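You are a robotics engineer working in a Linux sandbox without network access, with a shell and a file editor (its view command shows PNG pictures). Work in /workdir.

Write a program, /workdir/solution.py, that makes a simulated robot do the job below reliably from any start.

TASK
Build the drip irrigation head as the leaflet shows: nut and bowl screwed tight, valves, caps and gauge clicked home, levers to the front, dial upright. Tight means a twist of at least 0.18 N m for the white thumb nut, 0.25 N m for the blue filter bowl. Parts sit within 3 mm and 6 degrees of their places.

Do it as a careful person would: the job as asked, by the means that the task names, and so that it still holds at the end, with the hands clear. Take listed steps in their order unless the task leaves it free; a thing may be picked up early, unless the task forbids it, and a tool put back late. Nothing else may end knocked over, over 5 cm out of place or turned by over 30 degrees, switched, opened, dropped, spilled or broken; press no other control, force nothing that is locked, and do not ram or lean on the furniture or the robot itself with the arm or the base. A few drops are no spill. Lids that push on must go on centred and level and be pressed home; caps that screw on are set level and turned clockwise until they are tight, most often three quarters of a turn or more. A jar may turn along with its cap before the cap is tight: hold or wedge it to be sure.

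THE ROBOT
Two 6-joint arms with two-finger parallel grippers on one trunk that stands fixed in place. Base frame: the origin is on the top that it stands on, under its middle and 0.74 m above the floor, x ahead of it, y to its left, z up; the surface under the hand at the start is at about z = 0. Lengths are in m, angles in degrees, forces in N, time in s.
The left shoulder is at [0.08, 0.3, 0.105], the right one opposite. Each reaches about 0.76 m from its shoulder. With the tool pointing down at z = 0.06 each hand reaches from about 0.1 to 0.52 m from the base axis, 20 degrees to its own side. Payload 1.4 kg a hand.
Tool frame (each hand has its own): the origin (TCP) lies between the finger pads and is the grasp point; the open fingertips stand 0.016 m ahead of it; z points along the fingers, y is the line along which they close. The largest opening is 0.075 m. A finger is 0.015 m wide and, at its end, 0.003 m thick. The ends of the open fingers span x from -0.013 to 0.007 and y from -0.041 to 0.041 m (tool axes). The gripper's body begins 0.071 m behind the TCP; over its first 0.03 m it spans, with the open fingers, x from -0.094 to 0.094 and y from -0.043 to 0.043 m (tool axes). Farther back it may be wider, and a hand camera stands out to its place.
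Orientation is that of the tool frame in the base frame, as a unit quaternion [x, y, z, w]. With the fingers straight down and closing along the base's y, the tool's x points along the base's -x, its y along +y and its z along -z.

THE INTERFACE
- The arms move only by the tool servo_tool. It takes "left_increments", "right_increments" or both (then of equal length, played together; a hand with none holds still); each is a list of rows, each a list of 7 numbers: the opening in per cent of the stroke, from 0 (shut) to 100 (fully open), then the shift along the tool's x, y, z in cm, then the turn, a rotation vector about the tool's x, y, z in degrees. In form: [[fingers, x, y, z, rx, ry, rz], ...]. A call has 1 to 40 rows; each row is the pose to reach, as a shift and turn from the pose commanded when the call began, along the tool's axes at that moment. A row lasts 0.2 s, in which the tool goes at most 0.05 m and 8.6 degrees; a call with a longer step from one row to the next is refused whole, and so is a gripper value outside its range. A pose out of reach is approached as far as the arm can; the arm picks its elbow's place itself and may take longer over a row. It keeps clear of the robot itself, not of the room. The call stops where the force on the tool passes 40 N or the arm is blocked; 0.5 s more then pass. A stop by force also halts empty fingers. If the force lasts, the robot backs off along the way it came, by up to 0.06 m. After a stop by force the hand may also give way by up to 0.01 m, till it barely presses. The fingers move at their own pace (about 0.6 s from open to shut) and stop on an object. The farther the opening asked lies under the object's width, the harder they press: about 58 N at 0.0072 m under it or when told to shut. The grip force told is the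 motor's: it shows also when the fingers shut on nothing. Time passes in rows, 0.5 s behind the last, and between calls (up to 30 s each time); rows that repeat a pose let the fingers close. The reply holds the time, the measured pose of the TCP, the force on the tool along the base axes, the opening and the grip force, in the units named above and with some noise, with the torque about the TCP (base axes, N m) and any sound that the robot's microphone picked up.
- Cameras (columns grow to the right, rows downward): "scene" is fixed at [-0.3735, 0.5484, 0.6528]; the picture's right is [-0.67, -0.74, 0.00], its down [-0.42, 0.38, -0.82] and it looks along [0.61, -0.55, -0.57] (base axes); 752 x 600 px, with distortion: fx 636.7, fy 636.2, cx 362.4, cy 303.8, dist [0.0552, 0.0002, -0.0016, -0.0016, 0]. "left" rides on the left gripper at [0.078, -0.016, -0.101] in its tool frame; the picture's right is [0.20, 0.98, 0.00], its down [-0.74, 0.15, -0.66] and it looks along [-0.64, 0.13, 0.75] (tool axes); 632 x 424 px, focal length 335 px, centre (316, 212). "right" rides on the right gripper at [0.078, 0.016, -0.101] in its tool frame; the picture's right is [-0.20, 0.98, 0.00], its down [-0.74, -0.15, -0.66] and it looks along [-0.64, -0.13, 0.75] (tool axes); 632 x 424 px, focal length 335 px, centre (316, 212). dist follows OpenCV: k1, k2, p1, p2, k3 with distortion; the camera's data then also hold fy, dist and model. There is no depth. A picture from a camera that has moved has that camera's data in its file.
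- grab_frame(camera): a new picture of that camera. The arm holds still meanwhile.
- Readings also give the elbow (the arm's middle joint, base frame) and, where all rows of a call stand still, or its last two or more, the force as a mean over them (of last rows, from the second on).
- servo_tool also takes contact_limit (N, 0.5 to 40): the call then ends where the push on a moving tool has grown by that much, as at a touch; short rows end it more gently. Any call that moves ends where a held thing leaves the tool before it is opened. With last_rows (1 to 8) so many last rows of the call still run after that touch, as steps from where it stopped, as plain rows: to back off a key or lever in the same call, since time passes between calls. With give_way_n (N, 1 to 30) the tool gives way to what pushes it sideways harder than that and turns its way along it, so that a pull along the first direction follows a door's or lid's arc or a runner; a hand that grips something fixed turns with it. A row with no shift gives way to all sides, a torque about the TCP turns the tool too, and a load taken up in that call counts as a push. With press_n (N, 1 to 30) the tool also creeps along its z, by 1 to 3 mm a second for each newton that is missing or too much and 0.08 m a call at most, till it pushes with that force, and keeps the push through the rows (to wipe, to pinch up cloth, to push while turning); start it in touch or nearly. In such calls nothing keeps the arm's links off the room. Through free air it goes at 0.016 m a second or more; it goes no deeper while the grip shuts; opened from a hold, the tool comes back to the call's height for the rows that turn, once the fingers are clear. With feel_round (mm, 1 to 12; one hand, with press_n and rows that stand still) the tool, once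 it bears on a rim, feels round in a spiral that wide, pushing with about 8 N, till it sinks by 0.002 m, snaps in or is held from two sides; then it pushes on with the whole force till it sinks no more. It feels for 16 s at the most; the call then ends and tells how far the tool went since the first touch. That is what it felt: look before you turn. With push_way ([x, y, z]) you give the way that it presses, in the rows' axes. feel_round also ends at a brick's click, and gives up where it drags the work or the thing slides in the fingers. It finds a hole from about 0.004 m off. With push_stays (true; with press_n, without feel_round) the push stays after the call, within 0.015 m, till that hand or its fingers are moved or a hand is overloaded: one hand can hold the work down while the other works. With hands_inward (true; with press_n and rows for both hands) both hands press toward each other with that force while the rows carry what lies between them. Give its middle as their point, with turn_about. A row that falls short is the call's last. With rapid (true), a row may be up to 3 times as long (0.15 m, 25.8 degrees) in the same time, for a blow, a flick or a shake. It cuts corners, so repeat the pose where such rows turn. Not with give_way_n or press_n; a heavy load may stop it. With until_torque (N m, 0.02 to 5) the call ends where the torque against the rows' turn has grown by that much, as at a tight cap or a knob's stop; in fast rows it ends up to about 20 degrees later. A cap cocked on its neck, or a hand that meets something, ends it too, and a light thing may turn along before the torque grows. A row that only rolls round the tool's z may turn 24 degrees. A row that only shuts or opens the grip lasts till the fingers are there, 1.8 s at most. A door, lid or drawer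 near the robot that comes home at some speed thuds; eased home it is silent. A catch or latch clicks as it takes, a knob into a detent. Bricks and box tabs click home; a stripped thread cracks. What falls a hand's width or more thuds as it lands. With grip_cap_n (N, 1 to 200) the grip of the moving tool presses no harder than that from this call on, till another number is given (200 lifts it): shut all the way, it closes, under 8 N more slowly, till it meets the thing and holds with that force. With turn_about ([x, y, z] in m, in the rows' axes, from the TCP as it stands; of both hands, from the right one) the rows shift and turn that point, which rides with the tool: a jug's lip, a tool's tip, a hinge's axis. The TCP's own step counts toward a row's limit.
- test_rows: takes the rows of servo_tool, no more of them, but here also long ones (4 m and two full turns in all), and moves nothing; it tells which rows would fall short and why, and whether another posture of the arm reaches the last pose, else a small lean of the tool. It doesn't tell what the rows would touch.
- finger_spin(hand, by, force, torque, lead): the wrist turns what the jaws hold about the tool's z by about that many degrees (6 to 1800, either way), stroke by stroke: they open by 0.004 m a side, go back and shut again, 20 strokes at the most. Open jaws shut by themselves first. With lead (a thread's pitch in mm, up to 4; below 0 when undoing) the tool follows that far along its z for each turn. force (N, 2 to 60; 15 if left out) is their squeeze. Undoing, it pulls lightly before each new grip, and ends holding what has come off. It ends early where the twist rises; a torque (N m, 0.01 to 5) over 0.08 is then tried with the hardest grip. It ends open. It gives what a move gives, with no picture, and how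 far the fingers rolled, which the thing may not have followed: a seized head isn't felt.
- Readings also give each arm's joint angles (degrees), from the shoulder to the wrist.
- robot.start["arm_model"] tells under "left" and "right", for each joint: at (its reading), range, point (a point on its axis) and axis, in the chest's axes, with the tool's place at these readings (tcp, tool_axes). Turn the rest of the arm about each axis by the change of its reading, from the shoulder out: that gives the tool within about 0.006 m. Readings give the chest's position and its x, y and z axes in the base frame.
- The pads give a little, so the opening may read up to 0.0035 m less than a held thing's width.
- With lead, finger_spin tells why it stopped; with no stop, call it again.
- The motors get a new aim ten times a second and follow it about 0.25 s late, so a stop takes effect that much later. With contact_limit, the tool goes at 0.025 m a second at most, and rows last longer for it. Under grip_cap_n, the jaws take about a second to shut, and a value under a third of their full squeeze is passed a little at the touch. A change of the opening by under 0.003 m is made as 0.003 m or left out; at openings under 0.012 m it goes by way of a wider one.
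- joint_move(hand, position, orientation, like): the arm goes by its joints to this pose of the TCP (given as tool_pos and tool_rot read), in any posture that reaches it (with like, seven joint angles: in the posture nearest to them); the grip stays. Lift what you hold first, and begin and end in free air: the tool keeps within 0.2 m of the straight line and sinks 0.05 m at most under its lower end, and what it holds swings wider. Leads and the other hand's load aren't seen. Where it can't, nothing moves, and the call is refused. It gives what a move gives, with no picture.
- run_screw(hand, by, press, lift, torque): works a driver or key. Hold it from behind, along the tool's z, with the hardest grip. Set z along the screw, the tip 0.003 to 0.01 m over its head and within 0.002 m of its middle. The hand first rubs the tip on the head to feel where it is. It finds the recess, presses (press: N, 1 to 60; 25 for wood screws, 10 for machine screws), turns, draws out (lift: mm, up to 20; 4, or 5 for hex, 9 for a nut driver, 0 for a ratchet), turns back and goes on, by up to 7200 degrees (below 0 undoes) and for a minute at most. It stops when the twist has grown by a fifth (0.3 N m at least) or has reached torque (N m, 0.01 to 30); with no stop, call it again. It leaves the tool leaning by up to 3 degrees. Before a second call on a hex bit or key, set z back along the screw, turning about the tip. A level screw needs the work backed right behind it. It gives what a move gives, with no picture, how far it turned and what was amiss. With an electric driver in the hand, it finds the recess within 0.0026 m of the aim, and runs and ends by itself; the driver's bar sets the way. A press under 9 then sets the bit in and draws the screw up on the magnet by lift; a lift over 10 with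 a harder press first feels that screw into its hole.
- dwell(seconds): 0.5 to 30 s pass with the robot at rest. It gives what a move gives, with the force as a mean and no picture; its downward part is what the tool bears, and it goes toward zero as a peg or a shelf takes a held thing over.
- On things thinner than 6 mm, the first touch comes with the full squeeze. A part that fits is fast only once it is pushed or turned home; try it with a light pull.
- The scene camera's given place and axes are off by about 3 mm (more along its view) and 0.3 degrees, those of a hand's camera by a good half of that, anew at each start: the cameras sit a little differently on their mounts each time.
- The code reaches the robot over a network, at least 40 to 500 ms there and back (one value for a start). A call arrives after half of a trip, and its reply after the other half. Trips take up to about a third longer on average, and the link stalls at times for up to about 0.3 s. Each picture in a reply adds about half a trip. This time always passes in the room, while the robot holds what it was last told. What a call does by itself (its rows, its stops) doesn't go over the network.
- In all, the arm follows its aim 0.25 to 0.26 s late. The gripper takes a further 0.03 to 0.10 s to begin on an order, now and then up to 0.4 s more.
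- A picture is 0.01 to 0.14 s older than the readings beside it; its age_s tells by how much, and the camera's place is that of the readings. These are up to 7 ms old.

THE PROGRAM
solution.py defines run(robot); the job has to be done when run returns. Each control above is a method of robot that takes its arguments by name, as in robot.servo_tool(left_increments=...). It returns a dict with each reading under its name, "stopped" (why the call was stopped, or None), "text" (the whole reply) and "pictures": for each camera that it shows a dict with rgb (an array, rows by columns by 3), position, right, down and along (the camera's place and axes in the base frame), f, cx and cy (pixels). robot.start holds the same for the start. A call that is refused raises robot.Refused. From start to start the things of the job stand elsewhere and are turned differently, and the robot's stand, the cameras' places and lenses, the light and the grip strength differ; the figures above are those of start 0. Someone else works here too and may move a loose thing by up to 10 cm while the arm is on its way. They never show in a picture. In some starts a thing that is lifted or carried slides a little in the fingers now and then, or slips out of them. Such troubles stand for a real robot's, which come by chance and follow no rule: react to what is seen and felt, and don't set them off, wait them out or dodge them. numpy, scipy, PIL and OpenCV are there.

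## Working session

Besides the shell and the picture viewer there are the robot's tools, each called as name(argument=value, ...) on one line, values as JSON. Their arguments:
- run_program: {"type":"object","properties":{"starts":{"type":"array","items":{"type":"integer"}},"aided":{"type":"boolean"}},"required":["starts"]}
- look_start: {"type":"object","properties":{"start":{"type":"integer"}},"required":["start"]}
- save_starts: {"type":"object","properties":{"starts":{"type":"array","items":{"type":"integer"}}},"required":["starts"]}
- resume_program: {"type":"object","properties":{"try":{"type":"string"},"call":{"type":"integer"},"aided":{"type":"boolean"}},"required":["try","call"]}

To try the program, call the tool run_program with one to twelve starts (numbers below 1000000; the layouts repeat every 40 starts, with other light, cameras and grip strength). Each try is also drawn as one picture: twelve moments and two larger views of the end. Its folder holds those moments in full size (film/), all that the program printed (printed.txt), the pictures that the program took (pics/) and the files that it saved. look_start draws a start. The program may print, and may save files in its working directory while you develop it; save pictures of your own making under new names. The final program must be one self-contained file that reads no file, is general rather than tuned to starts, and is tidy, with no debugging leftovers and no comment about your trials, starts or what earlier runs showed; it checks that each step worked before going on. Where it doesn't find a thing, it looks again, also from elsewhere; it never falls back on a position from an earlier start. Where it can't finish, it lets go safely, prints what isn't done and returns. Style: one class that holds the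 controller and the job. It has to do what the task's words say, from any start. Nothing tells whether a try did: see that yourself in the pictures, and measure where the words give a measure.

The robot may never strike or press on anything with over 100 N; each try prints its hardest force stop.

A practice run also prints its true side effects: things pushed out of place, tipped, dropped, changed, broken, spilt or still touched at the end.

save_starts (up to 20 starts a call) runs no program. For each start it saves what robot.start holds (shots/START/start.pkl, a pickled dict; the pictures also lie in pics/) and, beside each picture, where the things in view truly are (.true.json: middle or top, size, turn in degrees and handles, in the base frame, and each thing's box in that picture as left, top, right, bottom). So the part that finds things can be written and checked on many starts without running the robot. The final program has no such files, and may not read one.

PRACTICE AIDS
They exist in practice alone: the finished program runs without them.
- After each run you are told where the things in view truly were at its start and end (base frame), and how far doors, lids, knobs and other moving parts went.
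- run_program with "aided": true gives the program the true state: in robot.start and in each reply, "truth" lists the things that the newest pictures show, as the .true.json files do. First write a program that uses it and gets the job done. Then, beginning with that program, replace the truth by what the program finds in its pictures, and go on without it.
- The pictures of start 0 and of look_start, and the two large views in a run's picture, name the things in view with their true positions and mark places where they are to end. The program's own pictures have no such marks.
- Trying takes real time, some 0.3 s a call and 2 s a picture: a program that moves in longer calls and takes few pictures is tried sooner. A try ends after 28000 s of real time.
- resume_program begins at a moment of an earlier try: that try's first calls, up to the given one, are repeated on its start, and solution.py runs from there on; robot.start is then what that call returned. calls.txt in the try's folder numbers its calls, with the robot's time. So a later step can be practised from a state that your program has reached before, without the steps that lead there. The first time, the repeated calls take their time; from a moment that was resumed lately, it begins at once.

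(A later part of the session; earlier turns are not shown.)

View /workdir/v/a.png

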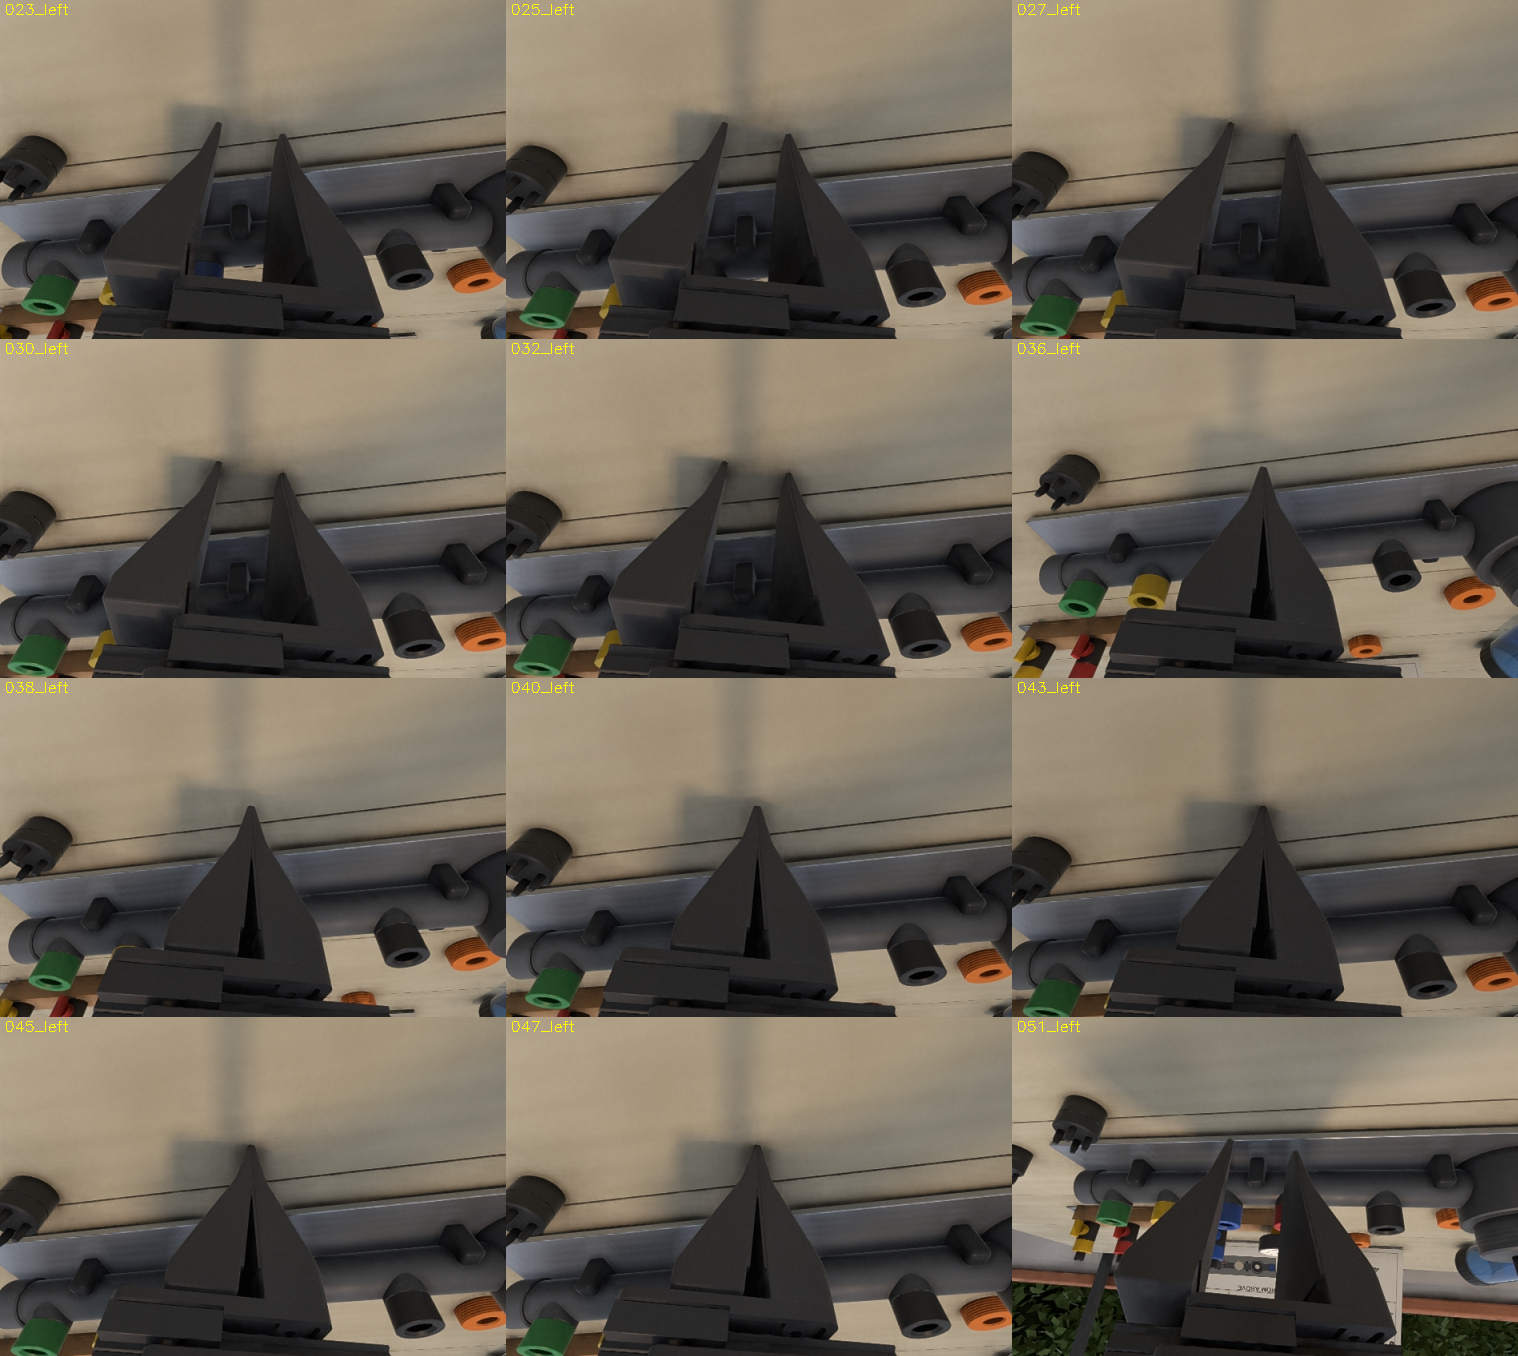

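```bash
cd /workdir && wc -l src/*.py dev/*.py && cat src/00_head.py src/10_models.py
```

```text
   95 src/00_head.py
  149 src/10_models.py
  278 src/20_vision.py
   66 src/25_find.py
  155 src/30_arm.py
  374 src/40_job.py
   14 dev/an1.py
   40 dev/an2.py
   56 dev/ba.py
   40 dev/base0.py
   20 dev/build.py
   24 dev/e2.py
   23 dev/e3.py
   28 dev/e4.py
   21 dev/e5.py
   22 dev/e6.py
   30 dev/e7.py
   26 dev/e8.py
   75 dev/geo.py
   27 dev/lib.py
   24 dev/logger.py
   13 dev/show.py
    8 dev/t.py
   20 dev/util.py
   75 dev/x_common.py
 1703 total
"""Builds the drip irrigation head of the leaflet with a two-armed robot."""
from types import SimpleNamespace

import cv2
import numpy as np
from scipy.spatial import ConvexHull
from scipy.spatial.transform import Rotation

MM = 0.001
DEG = np.pi / 180
X, Y, Z = np.eye(3)


# ---------------------------------------------------------------- poses

def turn(vector):
    """Rotation matrix of a rotation vector."""
    return cv2.Rodrigues(np.asarray(vector, float))[0]


def about(axis, angle):
    """Rotation matrices about the axis of that number."""
    result = np.zeros(np.shape(angle) + (3, 3))
    i, j = (axis + 1) % 3, (axis + 2) % 3
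    result[..., axis, axis] = 1
    result[..., i, i] = result[..., j, j] = np.cos(angle)
    result[..., j, i] = np.sin(angle)
    result[..., i, j] = -result[..., j, i]
    return result


def turn_vector(matrix):
    return Rotation.from_matrix(matrix.reshape(-1, 3, 3)).as_rotvec().reshape(matrix.shape[:-1])


def pose(position=(0, 0, 0), axes=np.eye(3)):
    result = np.zeros(np.broadcast_shapes(np.shape(position)[:-1], np.shape(axes)[:-2]) + (4, 4))
    result[..., :3, :3], result[..., :3, 3], result[..., 3, 3] = axes, position, 1
    return result


def inverse(p):
    back = np.swapaxes(p[..., :3, :3], -1, -2)
    return pose(-(back @ p[..., :3, 3:])[..., 0], back)


def apply(p, points):
    if p.ndim == 2:
        return np.asarray(points) @ p[:3, :3].T + p[:3, 3]
    return np.asarray(points) @ np.swapaxes(p[..., :3, :3], -1, -2) + p[..., None, :3, 3]


def shifted(p, shift):
    return pose(p[..., :3, 3] + shift, p[..., :3, :3])


def nudged(p, twist):
    """The pose shifted by twist[:3] and turned about its origin by twist[3:] (base axes)."""
    return pose(p[:3, 3] + twist[:3], turn(twist[3:]) @ p[:3, :3])


def twist_between(start, end):
    turned = turn_vector(end[..., :3, :3] @ np.swapaxes(start[..., :3, :3], -1, -2))
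    return np.concatenate([end[..., :3, 3] - start[..., :3, 3], turned], -1)


def motion(pivot, twist):
    """The change of frame that a twist about the pivot makes."""
    return nudged(pose(pivot), twist) @ pose(-np.asarray(pivot))


def length(v):
    return np.linalg.norm(v, axis=-1)


def unit(v):
    v = np.asarray(v, float)
    return v / (length(v)[..., None] + 1e-12)


def angle_between(a, b):
    return np.arctan2(length(np.cross(a, b)), (np.asarray(a) * b).sum(-1))


def wrap(angle, period=2 * np.pi):
    return (angle + period / 2) % period - period / 2


def heading(angle):
    return about(2, angle)[..., 0]


def spread(*sigmas):
    return np.diag(np.square(np.concatenate([np.atleast_1d(s) for s in sigmas]).astype(float)))


# ---------------------------------------------------------------- shapes (in mm)

COLOURS = {"bench": (185, 172, 140), "orange": (225, 128, 48), "rubber": (165, 62, 45), "wood": (180, 132, 80),
           "grey": (82, 82, 85), "black": (45, 44, 44), "white": (215, 210, 200), "steel": (150, 150, 155),
           "red": (185, 50, 45), "blue": (48, 88, 175), "yellow": (205, 165, 45), "green": (42, 122, 55),
           "bowl": (75, 120, 175), "brass": (170, 135, 60)}
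SOLID = np.dtype([("centre", float, 3), ("axes", float, (3, 3)), ("half", float, 3), ("round", bool),
                  ("bore", float), ("colour", float, 3), ("shiny", bool), ("traced", bool)])


def rod(span, radius, colour, at=(0, 0), bore=0.0, axis=2, traced=True):
    """A cylinder along an axis; at holds its place along the two axes that follow."""
    axes = np.roll(np.eye(3), (axis + 1) % 3, 0)
    centre = axes @ [at[0], at[1], np.mean(span)] * MM
    half = np.array([radius, radius, (span[1] - span[0]) / 2]) * MM
    return np.array([(centre, axes, half, True, bore * MM, COLOURS[colour], colour == "steel", traced)], SOLID)


def block(xs, ys, zs, colour, traced=True):
    spans = np.array([xs, ys, zs], float) * MM
    half = np.abs(spans[:, 1] - spans[:, 0]) / 2
    return np.array([(spans.mean(1), np.eye(3), half, False, 0, COLOURS[colour], colour == "steel", traced)], SOLID)


def joined(*shapes):
    return np.concatenate(shapes) if shapes else np.zeros(0, SOLID)


def placed(shape, p):
    result = shape.copy()
    result["centre"] = apply(p, shape["centre"])
    result["axes"] = p[:3, :3] @ shape["axes"]
    return result



def beam(start, end, radius, colour="black"):
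    """A cylinder between two points that are given in metres."""
    way = unit(end - start)
    across = unit(np.cross(way, [0.6, 0.48, 0.64]))
    shape = rod((0, length(end - start) / MM), radius, colour, traced=False)
    return placed(shape, pose(start, np.c_[across, np.cross(way, across), way]))


def distance_to(solids, points, limit=0.09):
    """Distance from each point to the nearest solid, told exactly up to the limit."""
    result = np.full(len(points), limit)
    if not len(points):
        return result
    extent = np.einsum("nij,nj->ni", np.abs(solids["axes"]), solids["half"]) + limit
    low, high = solids["centre"] - extent, solids["centre"] + extent
    x, y, z = np.ascontiguousarray(points.T)
    for k in np.nonzero(((low < points.max(0)) & (high > points.min(0))).all(1))[0]:
        near = np.nonzero((z < high[k, 2]) & (x > low[k, 0]) & (x < high[k, 0]) & (y > low[k, 1]) & (y < high[k, 1]))[0]
        local = np.abs((points[near] - solids["centre"][k]) @ solids["axes"][k])
        if solids["round"][k]:
            local[:, 0], local[:, 1] = np.hypot(local[:, 0], local[:, 1]), 0
        beyond = local - solids["half"][k]
        result[near] = np.minimum(result[near], length(np.maximum(beyond, 0)) + np.minimum(beyond.max(1), 0))
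    return result


# The manifold's middle is the origin of the fixtures, and the middle of its foot that of a part.
FILTER_Y, GAUGE_Y = 135, 50
SOCKET_Y = {"red": -20, "blue": -72, "yellow": -124, "green": -176}
SHOULDER_Z, NECK_Z, SPINDLE_Z, SOCKET_Z = 49, 70, 140, 57
RACK_HOLES = np.array([[130, y, 8] for y in (-45, -125, -190, -255, -320)]) * MM
RING_STAND = np.array([-20, 290, 12]) * MM
FIXTURES = joined(
    block((-43.9, 43.9), (-219.3, 219.3), (0, 7.7), "steel"),
    rod((-196.9, 190.8), 13.7, "grey", (24.4, 0), axis=1),
    rod((190.8, 215.4), 16.2, "blue", (24.4, 0), axis=1),
    rod((-213.5, -196.9), 16, "grey", (24.4, 0), axis=1),
    rod((7.7, SHOULDER_Z), 32, "grey", (0, FILTER_Y)),
    rod((SHOULDER_Z, NECK_Z), 24.3, "grey", (0, FILTER_Y)),
    rod((NECK_Z, 125), 7.7, "black", (0, FILTER_Y)),
    rod((125, SPINDLE_Z), 3.7, "black", (0, FILTER_Y)),
    rod((30, SOCKET_Z), 11.9, "grey", (0, GAUGE_Y), 6.5),
    *[rod((30, SOCKET_Z), 12.4, colour, (0, y), 6.5) for colour, y in SOCKET_Y.items()],
    *[block((13 * side, 22.8 * side), (y - 5.1, y + 5.1), (7.7, 29.2), "black")
      for side in (-1, 1) for y in (87.1, -46, -150)],
    block((114.1, 145.9), (-341.4, -20.1), (0, 21.7), "wood"),
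    block((118.7, 141.3), (-20.1, 1.5), (0, 3.1), "steel"),
    block((118.7, 141.3), (-363, -341.4), (0, 3.1), "steel"),
    rod((0, 9.7), 26.4, "wood", (-20, 290)),
    rod((9.7, 16.4), 21.2, "wood", (-20, 290)),
    block((-31.3, -8.7), (242.5, 337.5), (0, 3.1), "steel"))


def part_kind(name, shape, width, grip, free, turns=0):
    """A kind of part: its width and height where it is gripped, and the span of height open to the
    fingertips. It looks the same in so many turns about its axis (0 for any)."""
    top = (shape["centre"][:, 2] + (np.abs(shape["axes"][:, 2]) * shape["half"]).sum(1)).max()
    return SimpleNamespace(name=name, shape=shape, width=width * MM, grip=grip * MM, free=np.array(free) * MM,
                           turns=turns, height=top)


def valve_kind(colour):
    shape = joined(rod((0, 14.3), 6, "black"), rod((14.3, 39.9), 11.2, "black"), rod((39.9, 55.2), 11.3, colour),
                   rod((55.2, 68), 5.5, "black"), rod((-16.6, -5), 7.4, colour, (0, 26.2), axis=0),
                   block((-26.4, -16.6), (-2.1, 2.1), (16.5, 38.2), colour))
    return part_kind(colour + " valve", shape, 23, 47, (39, 90), turns=1)


RING = part_kind("ring", rod((0, 6), 29.4, "rubber", bore=24.8), 59, 4, (-3, 6))
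PACK = part_kind("pack", rod((0, 14), 20.6, "orange", bore=8.5), 42, 8, (0, 14))
NUT = part_kind("nut", rod((0, 14.6), 17.9, "white", bore=3.9), 36, 8, (0, 15))
CAP = part_kind("cap", rod((0, 16.8), 11.3, "white"), 23, 9, (0, 18))
BOWL = part_kind("bowl", joined(rod((0, 20), 29.5, "black", bore=25), rod((20, 97), 27, "bowl", bore=25),
                                rod((97, 101), 27, "black"), rod((101, 111), 6, "black")), 54, 72, (0, 111))
GAUGE = part_kind("gauge", joined(rod((0, 13.5), 6, "brass"), rod((13.5, 27.8), 8.5, "brass"),
                                  rod((27.8, 43.5), 23.5, "black"), rod((43.5, 44), 22, "white")),
                  48, 35, (14, 44), turns=1)
HEAD = part_kind("head", joined(rod((0, 13), 12.7, "black", bore=6.5), rod((13, 21.2), 12.7, "black"),
                                *[rod((21.2, 32), 2, "black", (x, y)) for x in (-5.5, 5.5) for y in (-5.5, 5.5)]),
                 26, 11, (0, 32), turns=4)
VALVES = {colour: valve_kind(colour) for colour in SOCKET_Y}

MAST = joined(rod((0, 50), 52, "steel", traced=False), rod((50, 100), 40, "black", traced=False),
              beam(np.array([0, 0, 0.07]), np.array([-0.3, 0, 0.75]), 30))
ARM_FOOT = joined(rod((0, 150), 46, "black", (8, 0), traced=False), block((-42, 42), (-104, 104), (0, 8), "black", False))
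HAND = joined(block((-95, 10), (-70, 70), (-100, -55), "black", False), block((-45, 10), (-55, 55), (-55, 18), "black", False),
              rod((-170, -100), 42, "black", (-44, 0), traced=False), block((10, 102), (-38, 38), (-126, -84), "black", False))

LEAFLET_LEAN = pose(axes=about(1, 28 * DEG))
LEAFLET = joined(placed(block((-3, 12), (-213, 213), (0, 302), "white", False), LEAFLET_LEAN),
                 block((120, 195), (-213, 213), (0, 215), "white", False),
                 block((5, 195), (-213, 213), (0, 10), "white", False))
LEAFLET_PRINT = (" .+...++.........+...       ",
                 " ...  ...... ..  ....       ",
                 ".     ..    ...    ++     ..",
                 "                            ",
                 "          +                 ",
                 " ##++.    +                 ",
                 "   ..+. .+#..  .+..    +.   ",
                 "      ....++++   .. .  .. . ",
                 ".    .++  .+.... ....     # ",
                 " ..                         ",
                 " ..      .     + .+.  . ... ",
                 " +.      ...  .#+... +#++.. ",
                 " ..+++. .#+..    ..+   ..+. ",
                 "     ..  ...+.......        ",
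                 "    #         .. .          ",
                 "   .#  .      ............. ",
                 "   ##++++++   +####+####### ",
                 "  .########   +############ ",
                 "     ..+###+  ............  ",
                 "... ........................")
```

```bash
cd /workdir && cat src/20_vision.py src/25_find.py
```

```text
# ---------------------------------------------------------------- pictures and models in them

def make_view(picture):
    """A picture freed of lens distortion, with its pinhole camera."""
    rgb = np.ascontiguousarray(picture["rgb"]).astype(np.uint8)
    f, cx, cy = picture["f"], picture["cx"], picture["cy"]
    if picture.get("dist") is not None:
        lens = np.array([[f, 0, cx], [0, picture.get("fy", f), cy], [0, 0, 1.0]])
        ideal = np.array([[f, 0, cx], [0, f, cy], [0, 0, 1.0]])
        maps = cv2.initUndistortRectifyMap(lens, np.array(picture["dist"], float), None, ideal,
                                           rgb.shape[1::-1], cv2.CV_32FC1)
        rgb = cv2.remap(rgb, *maps, cv2.INTER_CUBIC, borderMode=cv2.BORDER_REPLICATE)
    axes = np.array([picture["right"], picture["down"], picture["along"]], float).T
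    axes = Rotation.from_matrix(axes).as_matrix()
    return SimpleNamespace(image=cv2.GaussianBlur(rgb.astype(np.float32), (0, 0), 0.6), f=f,
                           centre=np.array([cx, cy]), size=np.array(rgb.shape[1::-1]),
                           pose=pose(picture["position"], axes), screens=[], steps={})


def project(view, points):
    local = (np.asarray(points) - view.pose[:3, 3]) @ view.pose[:3, :3]
    return view.f * local[..., :2] / np.maximum(local[..., 2:], 1e-3) + view.centre


def rays(view, pixels):
    flat = (np.asarray(pixels) - view.centre) / view.f
    return unit(np.concatenate([flat, np.ones_like(flat[..., :1])], -1)) @ view.pose[:3, :3].T


def on_plane(view, pixels, height):
    way = rays(view, pixels)
    eye = view.pose[:3, 3]
    return eye + way * ((height - eye[2]) / np.minimum(way[..., 2:], -1e-3))


def inside(view, pixels, margin=3):
    return ((pixels >= margin) & (pixels < view.size - 1 - margin)).all(-1)


def sample(image, pixels):
    grid = pixels.reshape(len(pixels), -1, 2).astype(np.float32)
    values = cv2.remap(image, grid[..., 0], grid[..., 1], cv2.INTER_LINEAR, borderMode=cv2.BORDER_REPLICATE)
    return values.reshape(pixels.shape[:-1] + image.shape[2:])


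def cast(solids, eye, ways):
    """Distance, number of the solid (-1 for the bench) and colour that each ray meets first."""
    depth = np.where(ways[:, 2] < 0, (-0.0005 - eye[2]) / np.minimum(ways[:, 2], -1e-6), 9.0)
    which = np.full(len(ways), -1)
    colour = np.tile(np.array(COLOURS["bench"], float), (len(ways), 1))
    to = solids["centre"] - eye
    along = ways @ to.T
    ray, solid = np.nonzero((to * to).sum(1) - along ** 2 < (solids["half"] ** 2).sum(1))
    if not len(ray):
        return depth, which, colour
    axes, half = solids["axes"][solid], solids["half"][solid]
    start = np.einsum("ni,nij->nj", -to, solids["axes"])[solid]
    way = np.einsum("ni,nij->nj", ways[ray], axes) + 1e-12
    entries = (-np.sign(way) * half - start) / way
    leave = ((np.sign(way) * half - start) / way).min(1)
    face = entries.argmax(1)
    enter = entries.max(1)
    normal = -np.sign(way) * np.eye(3)[face]
    a = (way[:, :2] ** 2).sum(1)
    nearest = -(start[:, :2] * way[:, :2]).sum(1) / a
    miss = ((start[:, :2] + nearest[:, None] * way[:, :2]) ** 2).sum(1)
    is_round = solids["round"][solid]
    chord = np.sqrt(np.maximum(half[:, 0] ** 2 - miss, 0) / a)
    wall = is_round & (nearest - chord >= enter)
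    enter = np.where(wall, nearest - chord, enter)
    leave = np.where(is_round, np.minimum(leave, nearest + chord), leave)
    chord = np.sqrt(np.maximum(solids["bore"][solid] ** 2 - miss, 0) / a)
    in_bore = np.abs(enter - nearest) < chord
    enter = np.where(in_bore, nearest + chord, enter)
    radial = unit((start + enter[:, None] * way) * [1, 1, 0])
    normal = np.where(in_bore[:, None], -radial, np.where(wall[:, None], radial, normal))
    shade = (0.76 + 0.24 * (axes[:, 2] * normal).sum(1)) * np.where(in_bore, 0.45, 1)
    hits = np.nonzero((enter < leave) & (enter > 0) & (enter < depth[ray]))[0]
    hits = hits[np.argsort(-enter[hits])]
    depth[ray[hits]], which[ray[hits]] = enter[hits], solid[hits]
    colour[ray[hits]] = solids["colour"][solid[hits]] * shade[hits, None]
    return depth, which, colour


def screen_depth(view, ways):
    """Distance to the robot's own parts along each ray."""
    depth = np.full(len(ways), np.inf)
    for planes in view.screens:
        slope = ways @ planes[:, :3].T + 1e-12
        reach = -(planes[:, :3] @ view.pose[:3, 3] + planes[:, 3]) / slope
        enter = np.where(slope < 0, reach, 0).max(1)
        hit = enter < np.where(slope > 0, reach, np.inf).min(1)
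        depth[hit] = np.minimum(depth[hit], enter[hit])
    return depth


def outline_points(solid, eye, step):
    """Points and tangents, in the solid's own frame, along all that may show as an edge."""
    half = solid["half"]
    points, tangents = [], []

    def line(middle, axis):
        count = max(1, int(round(2 * half[axis] / step)))
        points.append(middle + np.outer((2 * np.arange(count) + 1) / count - 1, np.eye(3)[axis] * half[axis]))
        tangents.append(np.tile(np.eye(3)[axis], (count, 1)))

    if not solid["round"]:
        for axis in range(3):
            for signs in ((0, 1, 1), (0, 1, -1), (0, -1, 1), (0, -1, -1)):
                middle = np.roll(signs, axis) * half
                if ((eye - middle) * middle > 0).any():
                    line(middle, axis)
        return np.vstack(points), np.vstack(tangents)
    for radius in (half[0], solid["bore"]):
        if radius > 0:
            angles = np.linspace(0, 2 * np.pi, max(6, int(2 * np.pi * radius / step)), endpoint=False)
            c, s = np.cos(angles), np.sin(angles)
            for end in (-1, 1):
                points.append(np.c_[radius * c, radius * s, np.full(len(c), end * half[2])])
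                tangents.append(np.c_[-s, c, 0 * c])
    distance = np.hypot(*eye[:2])
    if distance > half[0]:
        for side in (-1, 1):
            line(half[0] * heading(np.arctan2(eye[1], eye[0]) + side * np.arccos(half[0] / distance)), 2)
    return np.vstack(points), np.vstack(tangents)


def colour_code(log_rgb):
    """Brightness and two hue parts, weighted by how far each can be trusted."""
    return log_rgb @ np.array([[0.33, 1.3, 0.65], [0.34, -1.3, 0.65], [0.33, 0, -1.3]], np.float32)


def expected_edges(view, solids, others=None, spacing=4.0):
    """The edges of the solids that the view should show, each with its change of colour."""
    eye = view.pose[:3, 3]
    scene = solids if others is None else np.concatenate([solids, others])
    to = solids["centre"] - eye
    distance, radius = np.linalg.norm(to, axis=1), np.linalg.norm(solids["half"], axis=1)
    cone = np.arctan(np.linalg.norm(view.size) / 2 / view.f) + np.arcsin(np.minimum(radius / distance, 1))
    seen = np.nonzero(solids["traced"] & (to @ view.pose[:3, 2] > distance * np.cos(cone)))[0]
    points, tangents, owners = [np.zeros((0, 3))], [np.zeros((0, 3))], [np.zeros(0, int)]
    for number in seen:
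        solid = solids[number]
        step = spacing * distance[number] / view.f * (2.5 if radius[number] > 0.1 else 1)
        p, t = outline_points(solid, -to[number] @ solid["axes"], step)
        points.append(p @ solid["axes"].T + solid["centre"])
        tangents.append(t @ solid["axes"].T)
        owners.append(np.full(len(p), number))
    points, tangents, owners = np.vstack(points), np.vstack(tangents), np.concatenate(owners)
    pixels = project(view, points)
    keep = inside(view, pixels) & ((points - eye) @ view.pose[:3, 2] > 0.03) & (points[:, 2] > -0.02)
    points, tangents, owners, pixels = points[keep], tangents[keep], owners[keep], pixels[keep]
    run = project(view, points + tangents * 1e-4) - pixels
    normals = unit(run[:, ::-1] * [1, -1])
    ways = rays(view, np.vstack([pixels - 0.8 * normals, pixels + 0.8 * normals]))
    lift = max(0.0, -(points[:, 2].min() if len(points) else 0.0))
    scene = scene.copy()
    scene["centre"][:, 2] += lift
    depth, which, colour = (v.reshape((2, len(points)) + v.shape[1:]) for v in cast(scene, eye + lift * Z, ways))
    range_ = np.linalg.norm(points - eye, axis=1)
    tolerance = 0.003 + np.sqrt(2 * scene["half"][owners, :2].min(1) * range_ / view.f)
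    own = (which == owners) & (np.abs(depth - range_) < tolerance)
    change = colour_code(np.log(colour[1] + 12) - np.log(colour[0] + 12))
    change[((which >= 0) & scene["shiny"][which]).any(0) & (colour.min(2) > 70).all(0), 0] = 0
    hidden = screen_depth(view, ways).reshape(2, -1) < depth
    keep = own.any(0) & (depth > range_ - tolerance).all(0) & ~hidden.any(0)
    keep &= np.linalg.norm(change, axis=1) > 0.1
    keep &= np.linalg.norm(run, axis=1) > 0.2 * 1e-4 * view.f / range_
    return SimpleNamespace(points=points[keep], normals=normals[keep], change=change[keep], owners=owners[keep])


def agreement(step, change):
    """How well the seen steps of colour bear out the expected ones: near 1 for a clear match."""
    size = np.linalg.norm(change, axis=-1)
    along = (step * change).sum(-1) / size
    across = np.sqrt(np.maximum((step * step).sum(-1) - along ** 2, 0))
    return (along - 0.5 * across) / (0.45 * size + 0.03)


def trace_edges(view, edges, pixels, reach):
    """Offset along each normal to the best matching edge in the picture, and its strength."""
    offsets = np.arange(-reach - 2, reach + 2.01, 0.5)
    line = pixels[:, None] + offsets[:, None] * edges.normals[:, None]
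    side = (edges.normals[:, ::-1] * [1, -1])[:, None]
    profile = sum(sample(view.image, line + k * side) for k in (-1.2, 0, 1.2)) / 3
    before, after, offsets = profile[:, :-4], profile[:, 4:], offsets[2:-2]
    score = agreement(colour_code(np.log(after + 12) - np.log(before + 12)), edges.change[:, None])
    peak = (score[:, 1:-1] >= score[:, :-2]) & (score[:, 1:-1] > score[:, 2:])
    merit = np.tanh(np.maximum(score[:, 1:-1], 0)) * np.exp(-0.5 * (offsets[1:-1] / reach) ** 2) * peak
    best = merit.argmax(1) + 1
    rows = np.arange(len(best))
    strength = np.where(peak[rows, best - 1], np.clip(score[rows, best], 0, 1), 0)
    slope = ((after - before) * (after - before)[rows, best][:, None]).sum(-1)
    for _ in range(3):
        best = np.clip(best + (slope[rows, best + 1] > slope[rows, best]) * 1
                       - (slope[rows, best - 1] > slope[rows, best]) * 1, 1, len(offsets) - 2)
    left, middle, right = (slope[rows, best + k] for k in (-1, 0, 1))
    fraction = np.clip(0.5 * (left - right) / np.minimum(left - 2 * middle + right, -1e-6), -1, 1)
    return offsets[best] + 0.5 * fraction, strength


def edge_slopes(view, points, normals, pivot):
    """Pixels that each edge moves along its normal for a twist about the pivot."""
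    local = (points - view.pose[:3, 3]) @ view.pose[:3, :3]
    by_local = view.f / local[:, 2:] * np.c_[normals, -(normals * local[:, :2]).sum(1) / local[:, 2]]
    by_point = by_local @ view.pose[:3, :3].T
    return np.c_[by_point, np.cross(points - pivot, by_point)]


def edge_scores(view, edges, place, coarse):
    """How well some of the edges match the picture at each of the places that place(points) gives."""
    if coarse not in view.steps:
        code = colour_code(np.log(cv2.GaussianBlur(view.image, (0, 0), 0.7 * coarse) + 12))
        gain = (1.1 + 1.1 * coarse) / 8
        view.steps[coarse] = [gain * cv2.Sobel(code, cv2.CV_32F, *d) for d in ((1, 0), (0, 1))]
    chosen = slice(None, None, 1 + len(edges.points) // 260)
    grid = place(edges.points[chosen])
    normals = edges.normals[chosen].astype(np.float32)
    step = sum(sample(image, grid) * normals[:, None, k, None] for k, image in enumerate(view.steps[coarse]))
    return np.clip(agreement(step, edges.change[chosen, None].astype(np.float32)), -0.2, 1).mean(0)


def lattice(*spans):
    return np.stack(np.meshgrid(*spans, indexing="ij"), -1).reshape(-1, len(spans))


def best_shift(view, edges, reach):
    """The shift in the picture, by reach pixels at most, with which the edges match best."""
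    stride = 1 if reach <= 8 else 2 if reach <= 40 else 3
    span = np.arange(-(reach // stride), reach // stride + 1) * stride
    shifts = lattice(span, span)
    scores = edge_scores(view, edges, lambda points: project(view, points)[:, None] + shifts, stride)
    return shifts[(scores - 0.06 * (shifts ** 2).sum(1) / reach ** 2).argmax()]


def fit_model(view, shape, guess, covariance, others=None, search=0, reaches=(6, 4, 2.5, 2)):
    """The pose near the guess at which the shape's edges match the picture.

    The covariance tells how far the guess may be off, as a twist about its origin. With search,
    the best shift within so many pixels is taken first.
    """
    stiffness = np.linalg.inv(covariance)
    found = SimpleNamespace(pose=guess, score=0.0, count=0, information=np.zeros((6, 6)), surprise=0.0)
    for round_, reach in enumerate(((None,) if search else ()) + tuple(reaches)):
        edges = expected_edges(view, placed(shape, found.pose), others, 4.0 if reach else 3.0)
        if len(edges.points) < 8:
            found.score, found.count = 0.0, len(edges.points)
            return found
        pixels = project(view, edges.points)
        if reach is None:
            offset = edges.normals @ best_shift(view, edges, int(search))
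            strength, scale = np.ones(len(offset)), 1e3
        else:
            offset, strength = trace_edges(view, edges, pixels, reach)
            scale = 0.35 + 0.2 * reach
        targets = pixels + offset[:, None] * edges.normals
        local = apply(inverse(found.pose), edges.points)
        noise = (0.6 if reach and reach < 3 else 1.2 if reach else 4.0) * max(1.0, np.sqrt(len(local) / 150))
        for iteration in range(5):
            points = apply(found.pose, local)
            miss = ((targets - project(view, points)) * edges.normals).sum(1)
            width = scale * (3.0, 2.0, 1.4, 1.0, 1.0)[iteration]
            weight = strength * (strength > 0.15) / (1 + (miss / width) ** 2) ** 2 / noise ** 2
            slopes = edge_slopes(view, points, edges.normals, found.pose[:3, 3])
            found.information = slopes.T @ (slopes * weight[:, None])
            drift = twist_between(guess, found.pose)
            found.pose = nudged(found.pose, np.linalg.solve(found.information + stiffness,
                                                            slopes.T @ (weight * miss) - stiffness @ drift))
        merit = np.minimum(np.linalg.norm(edges.change, axis=1), 0.6)
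        match = np.minimum(strength / 0.6, 1) * np.exp(-0.5 * (miss / 0.9) ** 2)
        found.score, found.count = float(match @ merit / merit.sum()), len(local)
        found.edges, found.match, found.miss = edges, match, miss
    found.drift = drift = twist_between(guess, found.pose)
    found.surprise = float(np.sqrt(drift @ stiffness @ drift))
    found.covariance = np.linalg.inv(found.information + stiffness)
    return found



# ---------------------------------------------------------------- finding things

def search_bench(view, shape, seeds, span, others, covariance):
    """The best fit of a shape that stands on the bench within span of one of the seed poses."""
    trials = []
    for seed in seeds:
        edges = expected_edges(view, placed(shape, seed))
        if len(edges.points) < 60:
            continue
        step = 2.5 * length(seed[:3, 3] - view.pose[:3, 3]) / view.f
        shifts = lattice(np.arange(-span[0], span[0], step), np.arange(-span[1], span[1], step), [0])
        scores = edge_scores(view, edges, lambda points: project(view, points[:, None] + shifts), 2)
        trials.append((scores.max() * min(1, len(edges.points) / 200), shifted(seed, shifts[scores.argmax()])))
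    trials.sort(key=lambda trial: -trial[0])
    fits = [fit_model(view, shape, guess, covariance, others) for _, guess in trials[:3]]
    return max(fits, key=lambda fit: fit.score * min(1, fit.count / 200), default=None)


def pixel_grid(view, stride):
    return lattice(np.arange(0.0, view.size[1], stride), np.arange(0.0, view.size[0], stride))[:, ::-1]


def hidden_by(view, solids, stride=6):
    """A mask of the picture: where the solids or the robot's own hand show."""
    pixels = pixel_grid(view, stride)
    ways = rays(view, pixels)
    covered = (cast(solids, view.pose[:3, 3], ways)[1] >= 0) | np.isfinite(screen_depth(view, ways))
    small = covered.reshape(-(-view.size[::-1] // stride)).astype(np.float32)
    scale = np.array([[stride, 0, 0], [0, stride, 0]], float)
    return cv2.warpAffine(small, scale, tuple(view.size), borderMode=cv2.BORDER_REPLICATE) > 0.2


def match_leaflet(views, places):
    """How like the leaflet's print the pictures are, for each place (x, y, yaw) of its lower edge."""
    ink = np.array([[" .+#".index(mark) for mark in line] for line in LEAFLET_PRINT], float).ravel()
    cells = lattice([0], 0.2925 - 0.015 * np.arange(20), 0.2025 - 0.015 * np.arange(28))[:, [0, 2, 1]]
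    points = apply(pose(places * [1, 1, 0], about(2, places[:, 2])) @ LEAFLET_LEAN, cells)
    total = np.zeros(len(places))
    for view, dark, free in views:
        pixels = project(view, points)
        weight = sample(free, pixels) * inside(view, pixels)
        count = weight.sum(1, keepdims=True) + 1e-6
        a, b = (v - (v * weight).sum(1, keepdims=True) / count for v in (sample(dark, pixels), ink))
        likeness = (weight * a * b).sum(1) / np.sqrt(((weight * a * a).sum(1) + 1) * ((weight * b * b).sum(1) + 1))
        total += likeness * np.abs(likeness) * count[:, 0] / len(ink)
    return total


def find_leaflet(views, masks, bench):
    """The pose of the middle of the leaflet's lower edge, and how sure that is."""
    prepared = []
    for view, mask in zip(views, masks):
        blur = 0.006 * view.f / length(apply(bench, [0.3, 0, 0.1]) - view.pose[:3, 3])
        dark = -np.log(cv2.GaussianBlur(view.image.mean(2), (0, 0), blur) + 12)
        prepared.append((view, dark, (~mask).astype(np.float32)))
    places = lattice(np.arange(0.14, 0.42, 0.02), np.arange(-0.45, 0.45, 0.02), np.arange(-24, 25, 8) * DEG)
    places += bench[:3, 3] * [1, 1, 0]
    scores = match_leaflet(prepared, places)
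    for size in (1, 0.4):
        steps = lattice(*[np.linspace(-size, size, 5)] * 3) * [0.014, 0.014, 5 * DEG]
        places = (places[np.argsort(-scores)[:6], None] + steps).reshape(-1, 3)
        scores = match_leaflet(prepared, places)
    x, y, yaw = places[scores.argmax()]
    return pose([x, y, 0], about(2, yaw)), scores.max()
```

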